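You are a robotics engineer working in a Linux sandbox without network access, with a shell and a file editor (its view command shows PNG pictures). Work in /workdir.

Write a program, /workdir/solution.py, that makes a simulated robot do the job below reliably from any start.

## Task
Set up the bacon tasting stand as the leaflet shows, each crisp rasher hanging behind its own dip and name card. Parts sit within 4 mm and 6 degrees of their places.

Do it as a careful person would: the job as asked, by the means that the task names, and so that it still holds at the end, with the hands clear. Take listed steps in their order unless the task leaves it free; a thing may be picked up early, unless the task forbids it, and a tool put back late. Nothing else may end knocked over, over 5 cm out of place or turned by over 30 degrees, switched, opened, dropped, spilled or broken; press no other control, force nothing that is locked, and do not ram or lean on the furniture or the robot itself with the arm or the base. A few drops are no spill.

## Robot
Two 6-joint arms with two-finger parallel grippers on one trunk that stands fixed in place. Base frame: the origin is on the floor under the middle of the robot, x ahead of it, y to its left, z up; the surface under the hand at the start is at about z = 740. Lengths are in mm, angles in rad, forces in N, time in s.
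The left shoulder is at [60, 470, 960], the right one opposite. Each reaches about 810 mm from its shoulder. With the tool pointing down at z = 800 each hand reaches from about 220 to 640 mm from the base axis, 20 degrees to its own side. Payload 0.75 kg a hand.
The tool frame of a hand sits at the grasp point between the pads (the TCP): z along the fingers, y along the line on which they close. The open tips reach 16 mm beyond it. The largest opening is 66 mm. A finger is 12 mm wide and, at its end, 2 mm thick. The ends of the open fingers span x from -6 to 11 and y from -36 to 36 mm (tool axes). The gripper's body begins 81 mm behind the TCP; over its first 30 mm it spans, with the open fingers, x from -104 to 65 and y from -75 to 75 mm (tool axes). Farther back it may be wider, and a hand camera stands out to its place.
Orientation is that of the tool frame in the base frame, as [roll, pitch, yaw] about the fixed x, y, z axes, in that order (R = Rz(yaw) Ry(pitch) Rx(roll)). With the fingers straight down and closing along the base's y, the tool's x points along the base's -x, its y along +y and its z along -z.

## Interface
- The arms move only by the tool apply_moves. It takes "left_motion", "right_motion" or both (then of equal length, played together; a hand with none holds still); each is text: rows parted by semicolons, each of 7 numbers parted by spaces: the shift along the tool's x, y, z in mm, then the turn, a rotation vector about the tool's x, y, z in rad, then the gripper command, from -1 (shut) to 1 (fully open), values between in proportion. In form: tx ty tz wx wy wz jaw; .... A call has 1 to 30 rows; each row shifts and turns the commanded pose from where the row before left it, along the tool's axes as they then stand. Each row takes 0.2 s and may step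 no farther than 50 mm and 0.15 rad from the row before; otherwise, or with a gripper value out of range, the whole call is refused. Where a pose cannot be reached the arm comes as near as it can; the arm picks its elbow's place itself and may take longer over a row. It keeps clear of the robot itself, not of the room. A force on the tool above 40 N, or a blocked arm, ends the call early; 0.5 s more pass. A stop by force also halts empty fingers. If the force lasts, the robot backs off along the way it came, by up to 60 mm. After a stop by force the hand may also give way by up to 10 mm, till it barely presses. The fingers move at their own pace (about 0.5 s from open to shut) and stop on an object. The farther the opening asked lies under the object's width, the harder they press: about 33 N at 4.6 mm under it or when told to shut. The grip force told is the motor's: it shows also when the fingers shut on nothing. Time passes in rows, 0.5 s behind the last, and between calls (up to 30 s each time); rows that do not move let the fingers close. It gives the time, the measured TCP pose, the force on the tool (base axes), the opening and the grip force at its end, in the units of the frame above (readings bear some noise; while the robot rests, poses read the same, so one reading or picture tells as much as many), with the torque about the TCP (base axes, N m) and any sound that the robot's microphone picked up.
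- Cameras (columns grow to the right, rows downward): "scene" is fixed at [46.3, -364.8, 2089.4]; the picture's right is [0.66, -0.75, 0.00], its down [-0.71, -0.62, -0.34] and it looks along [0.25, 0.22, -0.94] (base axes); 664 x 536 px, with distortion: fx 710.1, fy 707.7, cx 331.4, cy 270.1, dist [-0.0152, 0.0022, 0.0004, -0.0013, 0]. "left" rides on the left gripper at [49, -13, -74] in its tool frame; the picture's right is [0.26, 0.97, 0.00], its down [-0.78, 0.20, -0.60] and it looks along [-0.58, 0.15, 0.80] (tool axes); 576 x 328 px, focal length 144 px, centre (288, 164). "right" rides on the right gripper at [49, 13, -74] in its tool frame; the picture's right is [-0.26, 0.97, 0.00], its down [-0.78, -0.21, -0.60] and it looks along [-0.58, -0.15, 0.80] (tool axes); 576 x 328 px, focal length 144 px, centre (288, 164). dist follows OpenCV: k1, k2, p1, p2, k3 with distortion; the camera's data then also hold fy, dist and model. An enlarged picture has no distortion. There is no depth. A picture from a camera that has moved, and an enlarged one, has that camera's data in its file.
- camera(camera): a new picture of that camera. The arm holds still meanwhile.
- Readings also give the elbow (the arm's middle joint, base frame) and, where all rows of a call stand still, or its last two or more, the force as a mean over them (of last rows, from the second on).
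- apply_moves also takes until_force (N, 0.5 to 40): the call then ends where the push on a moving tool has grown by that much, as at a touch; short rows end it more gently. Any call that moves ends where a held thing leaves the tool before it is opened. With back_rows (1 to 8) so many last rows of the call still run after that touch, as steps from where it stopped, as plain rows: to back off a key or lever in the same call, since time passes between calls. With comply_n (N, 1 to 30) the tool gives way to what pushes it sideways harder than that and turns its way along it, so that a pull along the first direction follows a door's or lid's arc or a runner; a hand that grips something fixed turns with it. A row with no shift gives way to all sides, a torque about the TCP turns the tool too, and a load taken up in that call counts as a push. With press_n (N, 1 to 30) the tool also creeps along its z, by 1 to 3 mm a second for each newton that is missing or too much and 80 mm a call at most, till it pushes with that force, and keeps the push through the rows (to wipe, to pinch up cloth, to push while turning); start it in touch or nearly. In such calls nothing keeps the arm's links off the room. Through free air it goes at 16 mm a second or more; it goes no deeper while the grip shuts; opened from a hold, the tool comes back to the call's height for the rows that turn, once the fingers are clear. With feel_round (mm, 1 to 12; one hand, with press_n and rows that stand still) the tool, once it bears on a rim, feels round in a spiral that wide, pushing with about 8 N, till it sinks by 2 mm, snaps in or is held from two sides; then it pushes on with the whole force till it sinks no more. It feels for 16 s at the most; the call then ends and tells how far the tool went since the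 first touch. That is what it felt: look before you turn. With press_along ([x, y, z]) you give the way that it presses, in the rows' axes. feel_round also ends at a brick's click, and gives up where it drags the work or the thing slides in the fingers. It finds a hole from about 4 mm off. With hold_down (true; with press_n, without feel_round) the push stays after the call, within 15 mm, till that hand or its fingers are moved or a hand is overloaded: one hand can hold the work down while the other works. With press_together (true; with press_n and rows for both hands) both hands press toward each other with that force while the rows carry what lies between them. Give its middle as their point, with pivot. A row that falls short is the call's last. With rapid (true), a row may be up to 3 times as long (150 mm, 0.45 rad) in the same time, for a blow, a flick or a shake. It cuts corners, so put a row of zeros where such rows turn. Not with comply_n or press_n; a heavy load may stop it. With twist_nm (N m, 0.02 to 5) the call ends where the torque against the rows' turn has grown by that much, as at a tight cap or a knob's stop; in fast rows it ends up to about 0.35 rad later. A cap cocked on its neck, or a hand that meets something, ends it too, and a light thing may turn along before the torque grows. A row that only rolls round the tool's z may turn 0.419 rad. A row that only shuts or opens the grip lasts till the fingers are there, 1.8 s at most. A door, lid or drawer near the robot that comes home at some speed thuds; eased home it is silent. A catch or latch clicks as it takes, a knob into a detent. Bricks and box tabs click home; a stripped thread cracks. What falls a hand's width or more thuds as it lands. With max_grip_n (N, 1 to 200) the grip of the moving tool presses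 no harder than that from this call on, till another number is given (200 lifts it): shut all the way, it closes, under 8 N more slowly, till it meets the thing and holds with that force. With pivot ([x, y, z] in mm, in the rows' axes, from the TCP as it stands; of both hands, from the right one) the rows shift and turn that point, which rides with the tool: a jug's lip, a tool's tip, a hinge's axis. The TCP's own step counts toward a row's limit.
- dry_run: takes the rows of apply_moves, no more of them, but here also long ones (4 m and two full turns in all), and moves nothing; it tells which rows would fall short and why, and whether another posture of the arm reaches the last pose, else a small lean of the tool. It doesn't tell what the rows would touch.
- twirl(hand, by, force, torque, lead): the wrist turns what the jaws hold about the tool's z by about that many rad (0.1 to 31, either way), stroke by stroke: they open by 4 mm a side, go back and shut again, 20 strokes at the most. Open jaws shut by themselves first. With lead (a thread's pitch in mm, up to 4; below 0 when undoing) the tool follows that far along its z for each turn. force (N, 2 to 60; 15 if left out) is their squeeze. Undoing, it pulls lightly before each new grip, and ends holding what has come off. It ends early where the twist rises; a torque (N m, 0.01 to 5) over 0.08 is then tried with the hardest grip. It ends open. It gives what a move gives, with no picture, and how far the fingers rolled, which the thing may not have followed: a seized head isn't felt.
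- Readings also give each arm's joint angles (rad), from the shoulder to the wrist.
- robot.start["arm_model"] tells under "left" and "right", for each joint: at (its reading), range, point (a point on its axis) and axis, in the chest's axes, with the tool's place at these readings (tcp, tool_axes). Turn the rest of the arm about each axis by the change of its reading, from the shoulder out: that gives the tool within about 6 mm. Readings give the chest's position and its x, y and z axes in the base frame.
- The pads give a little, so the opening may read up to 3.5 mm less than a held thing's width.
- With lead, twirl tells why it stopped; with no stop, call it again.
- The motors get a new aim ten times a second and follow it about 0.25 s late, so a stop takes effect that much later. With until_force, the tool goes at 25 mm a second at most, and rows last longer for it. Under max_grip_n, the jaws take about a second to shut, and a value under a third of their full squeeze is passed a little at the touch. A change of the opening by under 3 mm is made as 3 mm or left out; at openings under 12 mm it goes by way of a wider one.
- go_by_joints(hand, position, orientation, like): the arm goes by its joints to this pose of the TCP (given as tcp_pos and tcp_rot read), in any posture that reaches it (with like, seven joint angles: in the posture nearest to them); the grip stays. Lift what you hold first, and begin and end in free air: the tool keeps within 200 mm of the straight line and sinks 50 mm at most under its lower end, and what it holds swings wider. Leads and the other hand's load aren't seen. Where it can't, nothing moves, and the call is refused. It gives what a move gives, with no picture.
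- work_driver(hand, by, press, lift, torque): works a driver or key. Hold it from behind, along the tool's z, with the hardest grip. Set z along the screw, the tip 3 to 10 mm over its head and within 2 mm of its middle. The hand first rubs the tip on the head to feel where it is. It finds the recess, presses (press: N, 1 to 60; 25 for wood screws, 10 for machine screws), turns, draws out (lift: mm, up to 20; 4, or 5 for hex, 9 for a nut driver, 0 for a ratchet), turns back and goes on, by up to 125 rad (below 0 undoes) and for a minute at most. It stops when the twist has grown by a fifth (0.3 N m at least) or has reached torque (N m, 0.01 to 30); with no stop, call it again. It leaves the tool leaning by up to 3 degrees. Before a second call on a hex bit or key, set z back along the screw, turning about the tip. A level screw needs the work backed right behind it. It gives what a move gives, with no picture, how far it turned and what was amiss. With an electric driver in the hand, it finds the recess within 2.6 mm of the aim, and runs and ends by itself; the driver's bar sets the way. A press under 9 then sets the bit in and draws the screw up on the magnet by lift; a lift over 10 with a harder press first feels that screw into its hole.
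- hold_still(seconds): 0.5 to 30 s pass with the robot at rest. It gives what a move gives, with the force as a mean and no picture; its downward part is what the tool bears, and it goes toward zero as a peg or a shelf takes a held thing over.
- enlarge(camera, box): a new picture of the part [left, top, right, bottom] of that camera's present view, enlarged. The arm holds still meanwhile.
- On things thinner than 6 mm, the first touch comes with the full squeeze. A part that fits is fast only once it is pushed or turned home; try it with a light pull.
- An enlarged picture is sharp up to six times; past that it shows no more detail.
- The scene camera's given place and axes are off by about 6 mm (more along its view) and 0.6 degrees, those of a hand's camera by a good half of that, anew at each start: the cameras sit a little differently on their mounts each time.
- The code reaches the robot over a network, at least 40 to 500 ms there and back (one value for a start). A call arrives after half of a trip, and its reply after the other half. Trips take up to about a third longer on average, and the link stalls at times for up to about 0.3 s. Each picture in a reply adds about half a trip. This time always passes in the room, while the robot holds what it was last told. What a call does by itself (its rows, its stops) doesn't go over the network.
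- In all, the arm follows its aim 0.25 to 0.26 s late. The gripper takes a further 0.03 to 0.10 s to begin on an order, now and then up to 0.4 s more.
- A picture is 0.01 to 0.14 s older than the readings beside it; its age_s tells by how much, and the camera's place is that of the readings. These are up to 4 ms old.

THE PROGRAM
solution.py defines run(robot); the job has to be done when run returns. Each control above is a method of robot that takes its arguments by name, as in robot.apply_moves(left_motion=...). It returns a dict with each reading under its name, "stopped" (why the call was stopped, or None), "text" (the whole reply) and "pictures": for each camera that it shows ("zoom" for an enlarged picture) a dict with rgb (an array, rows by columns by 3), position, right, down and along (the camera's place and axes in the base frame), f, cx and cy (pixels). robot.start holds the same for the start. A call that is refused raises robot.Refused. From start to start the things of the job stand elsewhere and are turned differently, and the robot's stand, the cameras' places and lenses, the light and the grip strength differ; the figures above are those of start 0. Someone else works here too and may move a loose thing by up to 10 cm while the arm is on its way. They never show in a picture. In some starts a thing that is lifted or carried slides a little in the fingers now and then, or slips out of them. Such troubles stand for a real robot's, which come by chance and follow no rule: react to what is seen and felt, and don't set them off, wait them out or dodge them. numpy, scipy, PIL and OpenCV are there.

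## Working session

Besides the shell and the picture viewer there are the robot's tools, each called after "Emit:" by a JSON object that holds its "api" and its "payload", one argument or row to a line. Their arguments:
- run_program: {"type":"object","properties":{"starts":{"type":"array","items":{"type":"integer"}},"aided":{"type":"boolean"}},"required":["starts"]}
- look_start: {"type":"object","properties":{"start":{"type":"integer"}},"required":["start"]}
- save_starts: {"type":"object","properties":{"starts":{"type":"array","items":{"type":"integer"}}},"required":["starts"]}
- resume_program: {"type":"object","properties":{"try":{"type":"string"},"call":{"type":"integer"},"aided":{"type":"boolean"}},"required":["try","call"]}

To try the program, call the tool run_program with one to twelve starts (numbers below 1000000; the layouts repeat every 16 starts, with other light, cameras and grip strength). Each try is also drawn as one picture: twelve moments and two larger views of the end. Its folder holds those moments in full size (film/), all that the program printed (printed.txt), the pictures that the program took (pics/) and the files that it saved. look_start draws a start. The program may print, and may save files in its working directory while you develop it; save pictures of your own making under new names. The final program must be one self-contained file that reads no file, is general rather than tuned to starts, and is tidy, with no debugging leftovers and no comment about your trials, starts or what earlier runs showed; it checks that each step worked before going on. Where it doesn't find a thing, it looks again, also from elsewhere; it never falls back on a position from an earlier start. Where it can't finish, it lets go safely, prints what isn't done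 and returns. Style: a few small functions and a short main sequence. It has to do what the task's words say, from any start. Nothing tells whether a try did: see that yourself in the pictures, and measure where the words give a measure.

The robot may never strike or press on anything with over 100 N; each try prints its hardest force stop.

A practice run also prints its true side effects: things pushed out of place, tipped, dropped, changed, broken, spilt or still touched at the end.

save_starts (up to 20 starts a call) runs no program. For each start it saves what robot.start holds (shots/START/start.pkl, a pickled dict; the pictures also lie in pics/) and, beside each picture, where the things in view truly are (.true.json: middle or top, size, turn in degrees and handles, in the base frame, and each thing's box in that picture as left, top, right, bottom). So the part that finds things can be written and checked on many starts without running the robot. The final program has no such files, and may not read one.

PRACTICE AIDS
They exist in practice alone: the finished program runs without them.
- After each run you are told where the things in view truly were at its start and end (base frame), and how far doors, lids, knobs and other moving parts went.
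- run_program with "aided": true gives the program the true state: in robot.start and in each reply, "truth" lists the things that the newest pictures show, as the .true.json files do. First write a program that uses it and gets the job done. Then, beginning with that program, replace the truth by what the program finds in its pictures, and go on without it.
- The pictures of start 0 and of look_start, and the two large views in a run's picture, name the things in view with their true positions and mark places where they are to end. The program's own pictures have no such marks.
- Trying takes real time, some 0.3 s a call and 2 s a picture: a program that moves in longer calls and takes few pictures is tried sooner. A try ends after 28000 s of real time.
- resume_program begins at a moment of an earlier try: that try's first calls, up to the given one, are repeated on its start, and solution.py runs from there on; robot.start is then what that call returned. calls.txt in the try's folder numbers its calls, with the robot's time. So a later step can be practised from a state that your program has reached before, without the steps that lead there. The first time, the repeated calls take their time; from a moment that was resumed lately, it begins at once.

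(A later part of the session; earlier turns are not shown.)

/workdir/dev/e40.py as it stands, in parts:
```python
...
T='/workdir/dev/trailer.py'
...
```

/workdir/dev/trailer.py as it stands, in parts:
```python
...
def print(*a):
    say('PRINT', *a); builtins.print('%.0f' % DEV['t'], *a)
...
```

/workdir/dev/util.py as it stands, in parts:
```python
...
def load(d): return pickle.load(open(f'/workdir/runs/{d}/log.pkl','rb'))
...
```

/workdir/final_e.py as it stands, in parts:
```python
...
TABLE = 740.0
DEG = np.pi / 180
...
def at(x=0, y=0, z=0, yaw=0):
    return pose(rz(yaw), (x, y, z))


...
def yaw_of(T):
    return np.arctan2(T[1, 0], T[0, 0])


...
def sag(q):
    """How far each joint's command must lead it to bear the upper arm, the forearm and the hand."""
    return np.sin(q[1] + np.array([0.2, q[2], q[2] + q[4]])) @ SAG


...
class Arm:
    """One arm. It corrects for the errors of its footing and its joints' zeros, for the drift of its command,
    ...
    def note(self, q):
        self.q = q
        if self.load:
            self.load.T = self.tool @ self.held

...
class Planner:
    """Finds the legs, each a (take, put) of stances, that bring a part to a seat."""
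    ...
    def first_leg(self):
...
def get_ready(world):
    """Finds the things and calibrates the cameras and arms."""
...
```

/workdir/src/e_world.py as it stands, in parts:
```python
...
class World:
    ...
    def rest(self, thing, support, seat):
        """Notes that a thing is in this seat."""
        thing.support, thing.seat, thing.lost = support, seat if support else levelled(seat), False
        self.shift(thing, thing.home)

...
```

View /workdir/tmp/a.png

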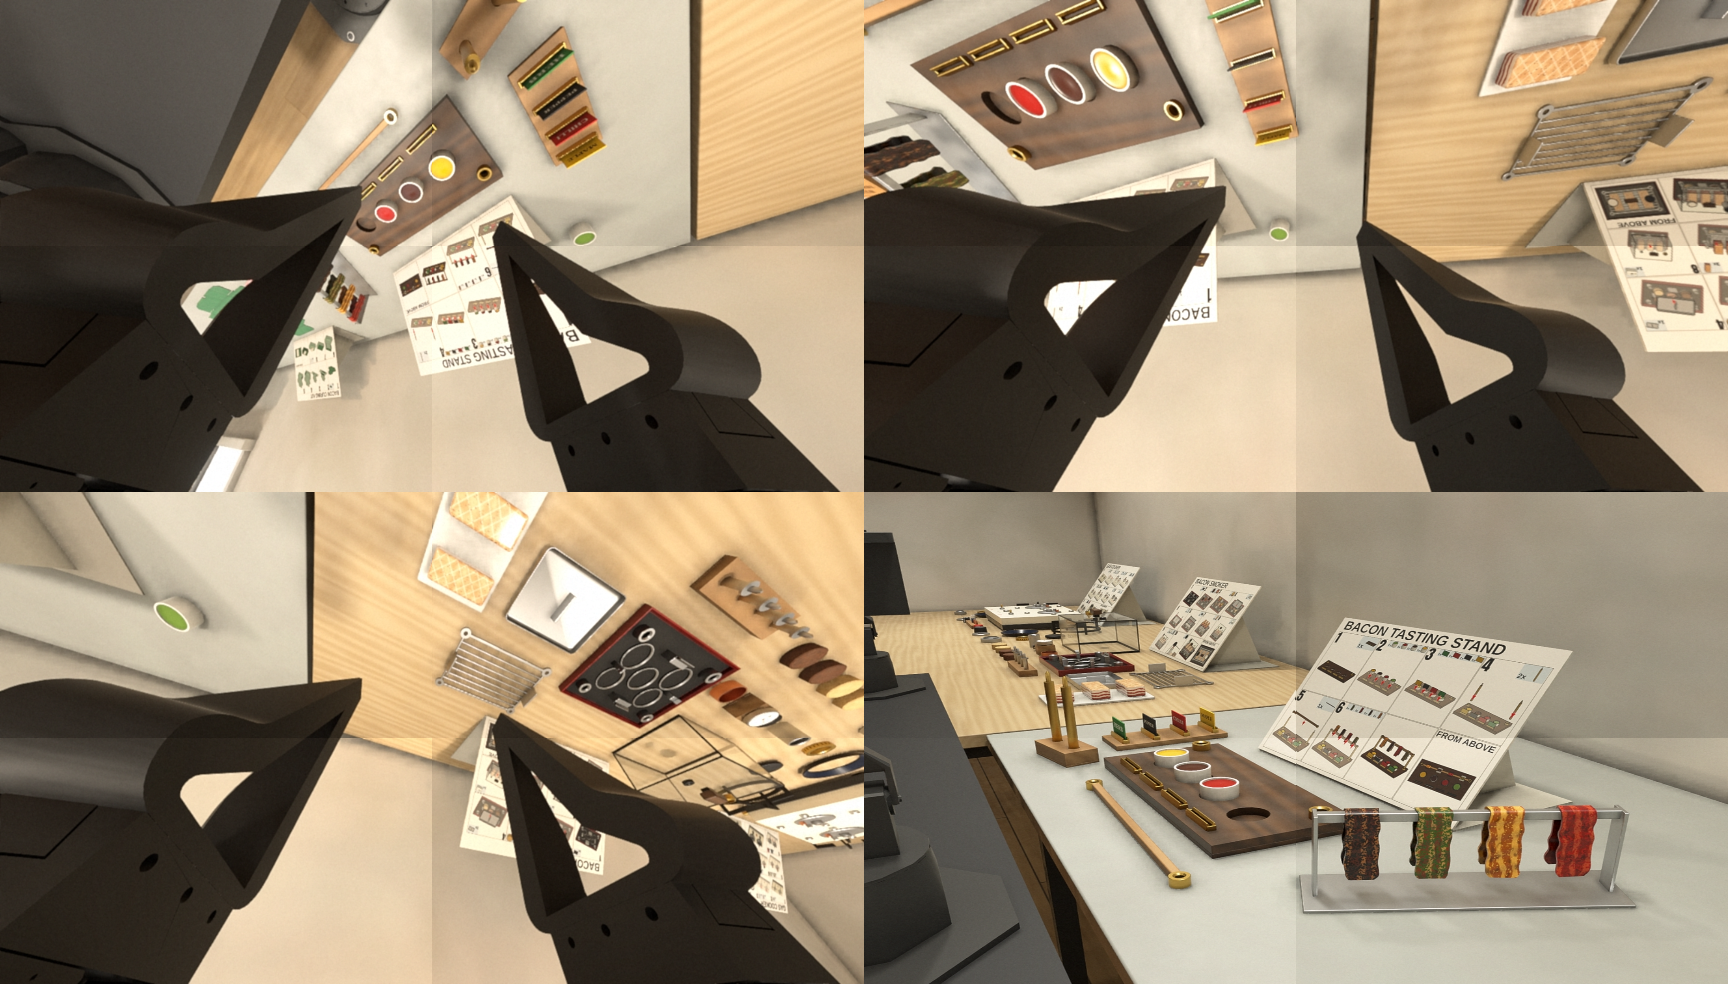

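```bash
cd /workdir/dev; cat > t_rep2.py <<'E'
from lib import *
import json,sys
run_,start=sys.argv[1],sys.argv[2]
files=[f for f in sorted(glob.glob(f'/workdir/runs/{run_}/pics/*.png')) if not f.split('/')[-1].startswith('000')]
class Fake:
    def __init__(s):
        s.start=pickle.load(open(f'/workdir/shots/{start}/start.pkl','rb'));s.i=0
    def pic(s,key):
        f=files[s.i];s.i+=1;assert key in f,(key,f)
        d=json.load(open(f[:-3]+'json'));d={k:(np.array(v) if isinstance(v,list) else v) for k,v in d.items()};d['rgb']=cv2.imread(f)[:,:,::-1]
        return dict(pictures={key:d})
    def camera(s,camera):return s.pic(camera)
    def enlarge(s,camera,box):return s.pic('zoom')
def send(s,rows,**k):s.note(s.command-sag(s.command))
Arm.send=send
_sv=survey
def survey(world,view,things):
    _sv(world,view,things);print(files[world.robot.i-1][-12:],[(str(t)[4:],round(yaw_of(t.T)/DEG),*t.T[:2,3].round().astype(int).tolist()) for t in world.fixtures+world.steps[1]+world.steps[4] if t.known],flush=True)
w=World(Fake());get_ready(w)
E
(timeout 130 python t_rep2.py 051_start139 139 > /tmp/o0 2>&1 &) ; cat > t_r3.py <<'E'
from lib import *
class Fake:
    def __init__(s,start):s.start=pickle.load(open(f'/workdir/shots/{start}/start.pkl','rb'))
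w=World(Fake(13));w.rest(w.stand,None,at(446,-115,TABLE,-88*DEG));c=w.steps[0][3];w.rest(c,None,at(773,151,TABLE))
try:print([s.arm.side for s in Planner(w,c).first_leg()])
except Trouble as e:print(e)
E
python t_r3.py; sleep 95; cat /tmp/o0
```

```text
no hand can bring the herb cup to its place
```

```bash
sleep 5; cat /tmp/o0; ps aux | grep t_rep2 | head -3; cd /workdir; python - <<'E'
import cv2,numpy as np
def quad(s,n):
    ims=[cv2.imread(f'runs/051_start{s}/pics/{n+i:03d}_zoom.png') for i in range(4)]
    return cv2.resize(np.vstack([np.hstack([ims[0],ims[2]]),np.hstack([ims[1],ims[3]])]),(864,492))
cv2.imwrite('tmp/a.png',np.vstack([np.hstack([quad(139,140),quad(139,147)]),np.hstack([quad(139,163),quad(139,170)]),np.hstack([quad(139,396),quad(139,417)])]))
E
```

```text
agent     4070  0.0  0.0   4320  2672 ?        S    11:34   0:00 grep t_rep2
```

View /workdir/tmp/a.png

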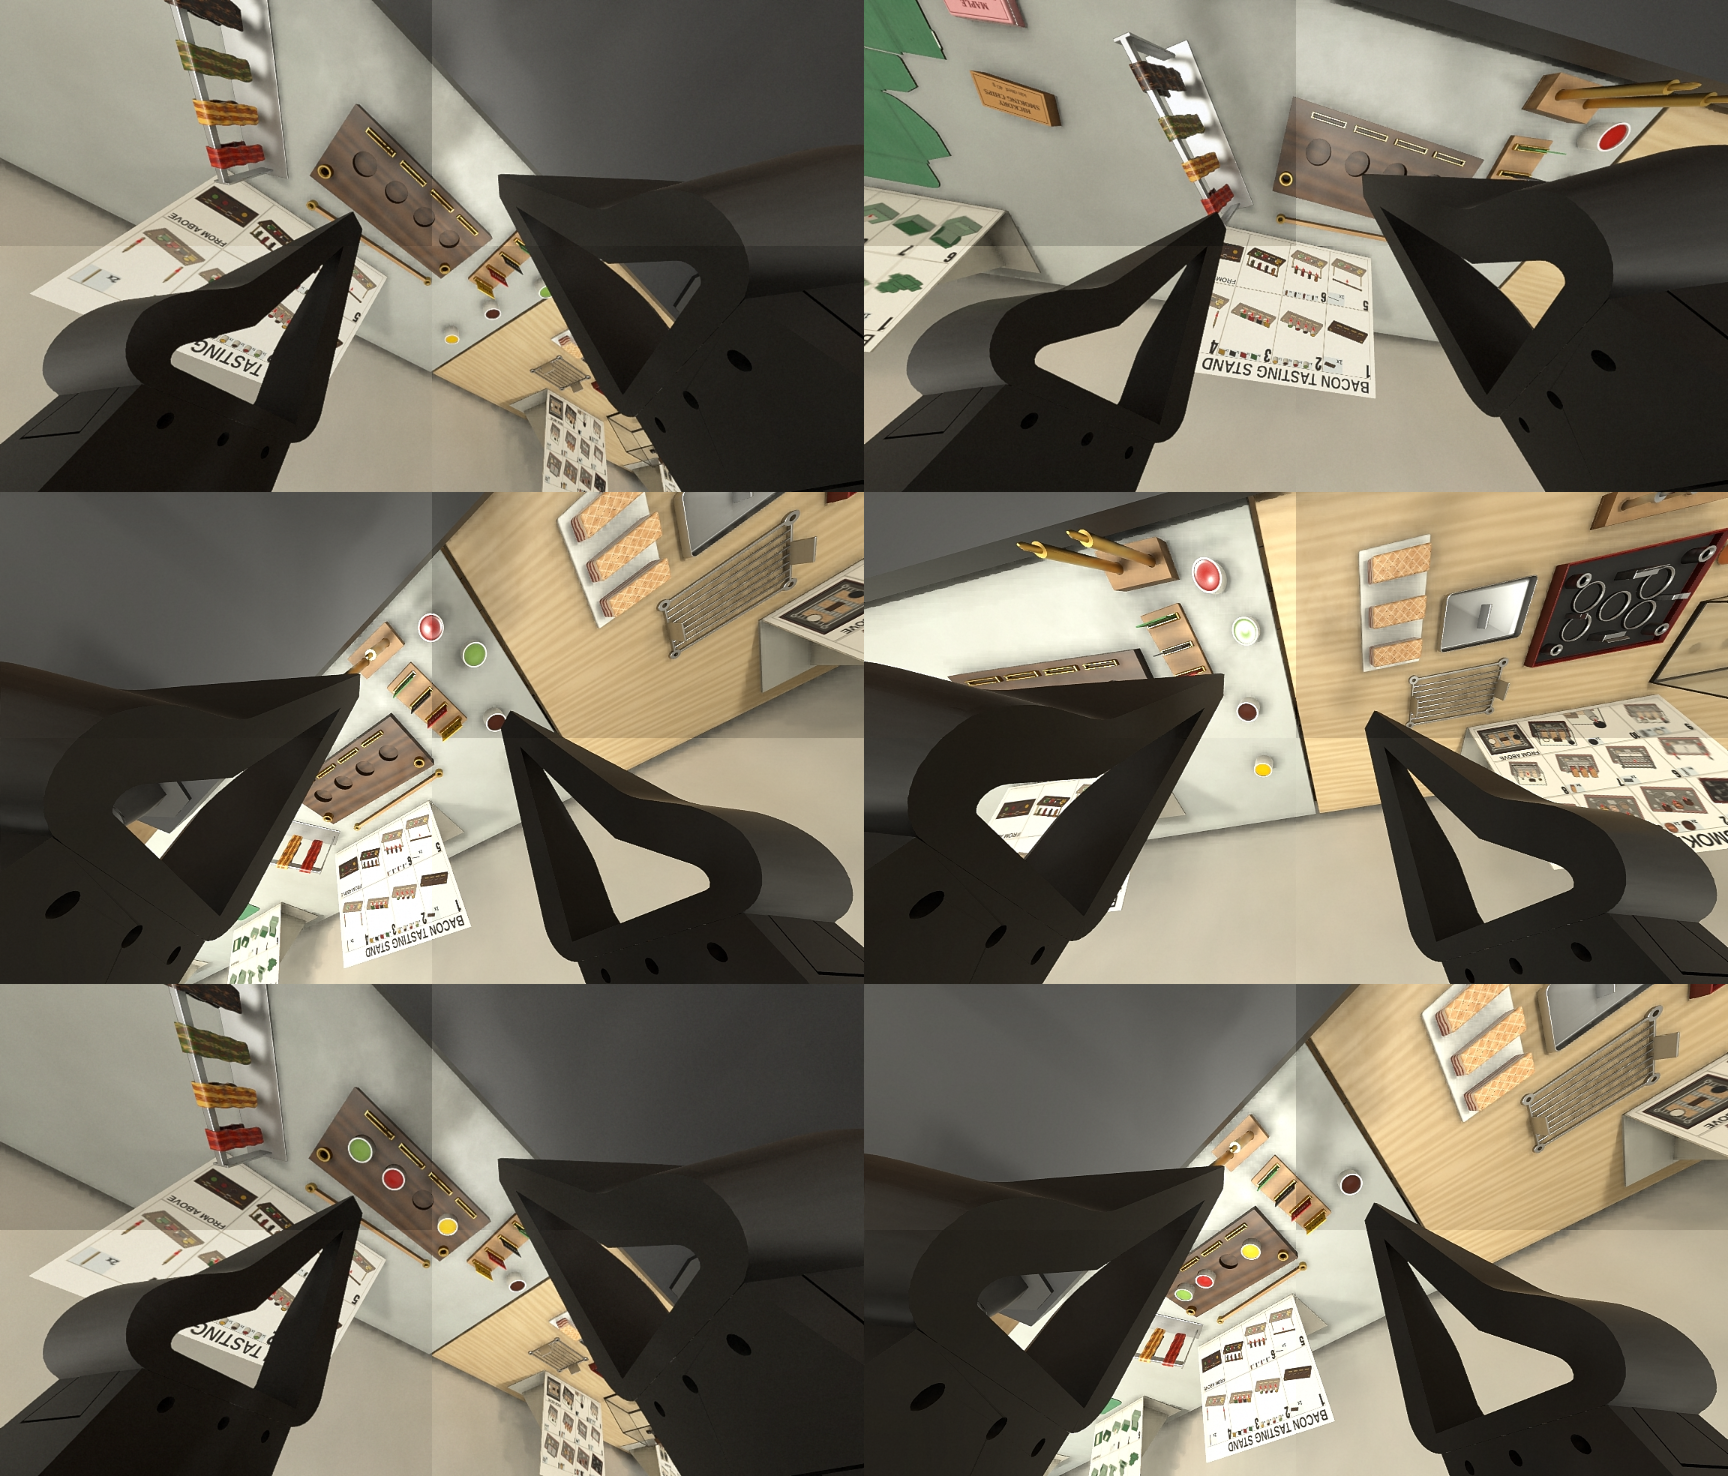

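```bash
cd /workdir; cmp solution.py runs/051_start159/solution.py && cmp solution.py final_e.py && echo "same as the tested file"; grep -nE "open\(|pickle|truth|imwrite|DEV|import " solution.py; grep -n "print(" solution.py; awk 'length>140' solution.py | wc -l; pkill -f 'loadavg'
```

```text
same as the tested file
6:import functools
7:import itertools
8:from dataclasses import dataclass, replace
10:import cv2
11:import numpy as np
12:from scipy.optimize import least_squares, linear_sum_assignment
13:from scipy.spatial import ConvexHull
14:from scipy.spatial.transform import Rotation
1543:                print(trouble)
1563:            print(trouble)
1601:        print(trouble)
1611:        print(trouble)
1614:    print('not done: ' + ', '.join(undone) if undone else 'the stand is set up')
0
```

View /workdir/runs/051_start159/film.png

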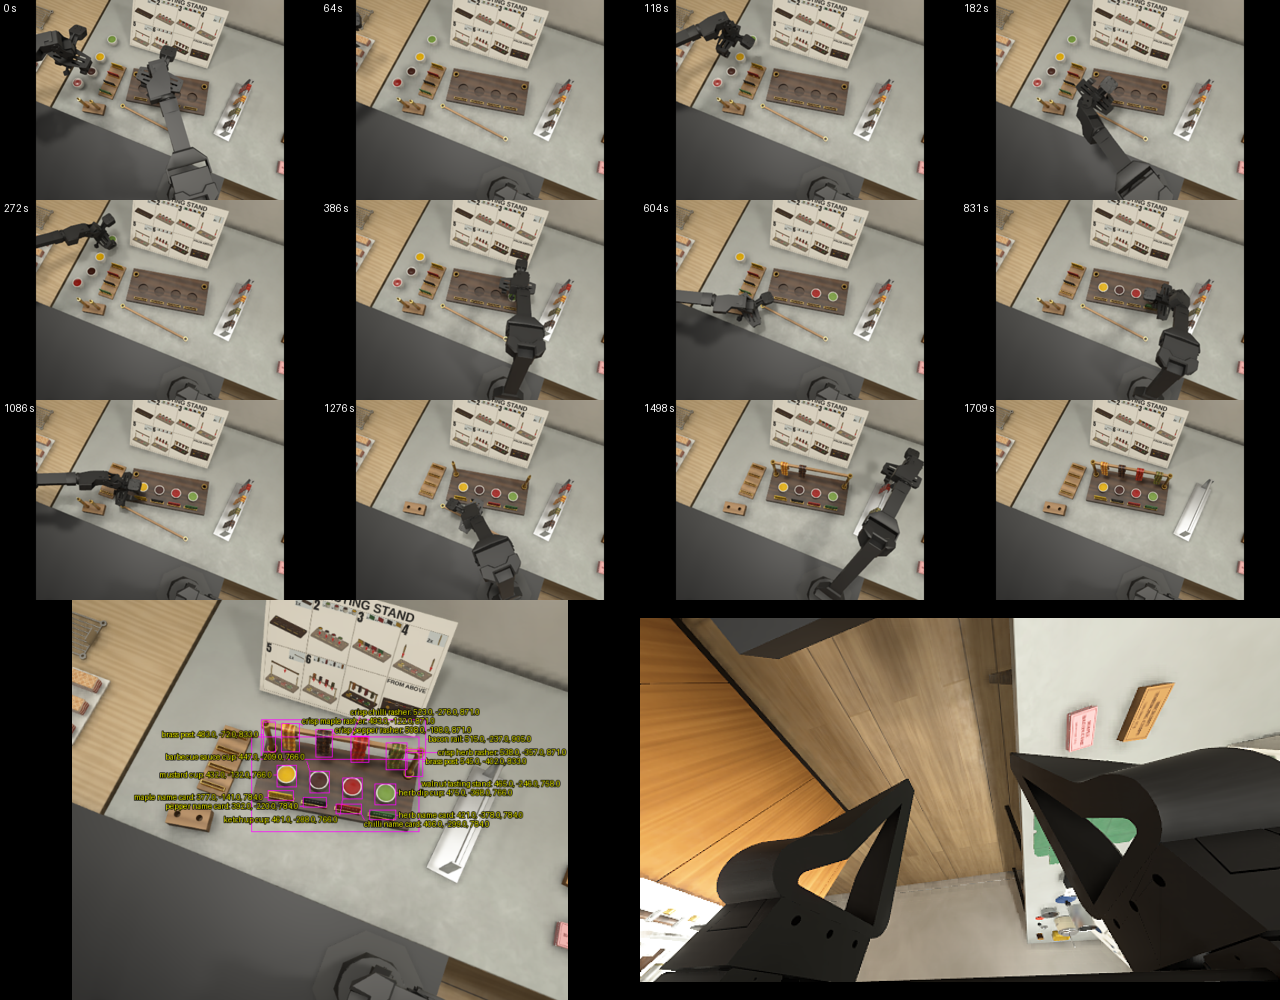

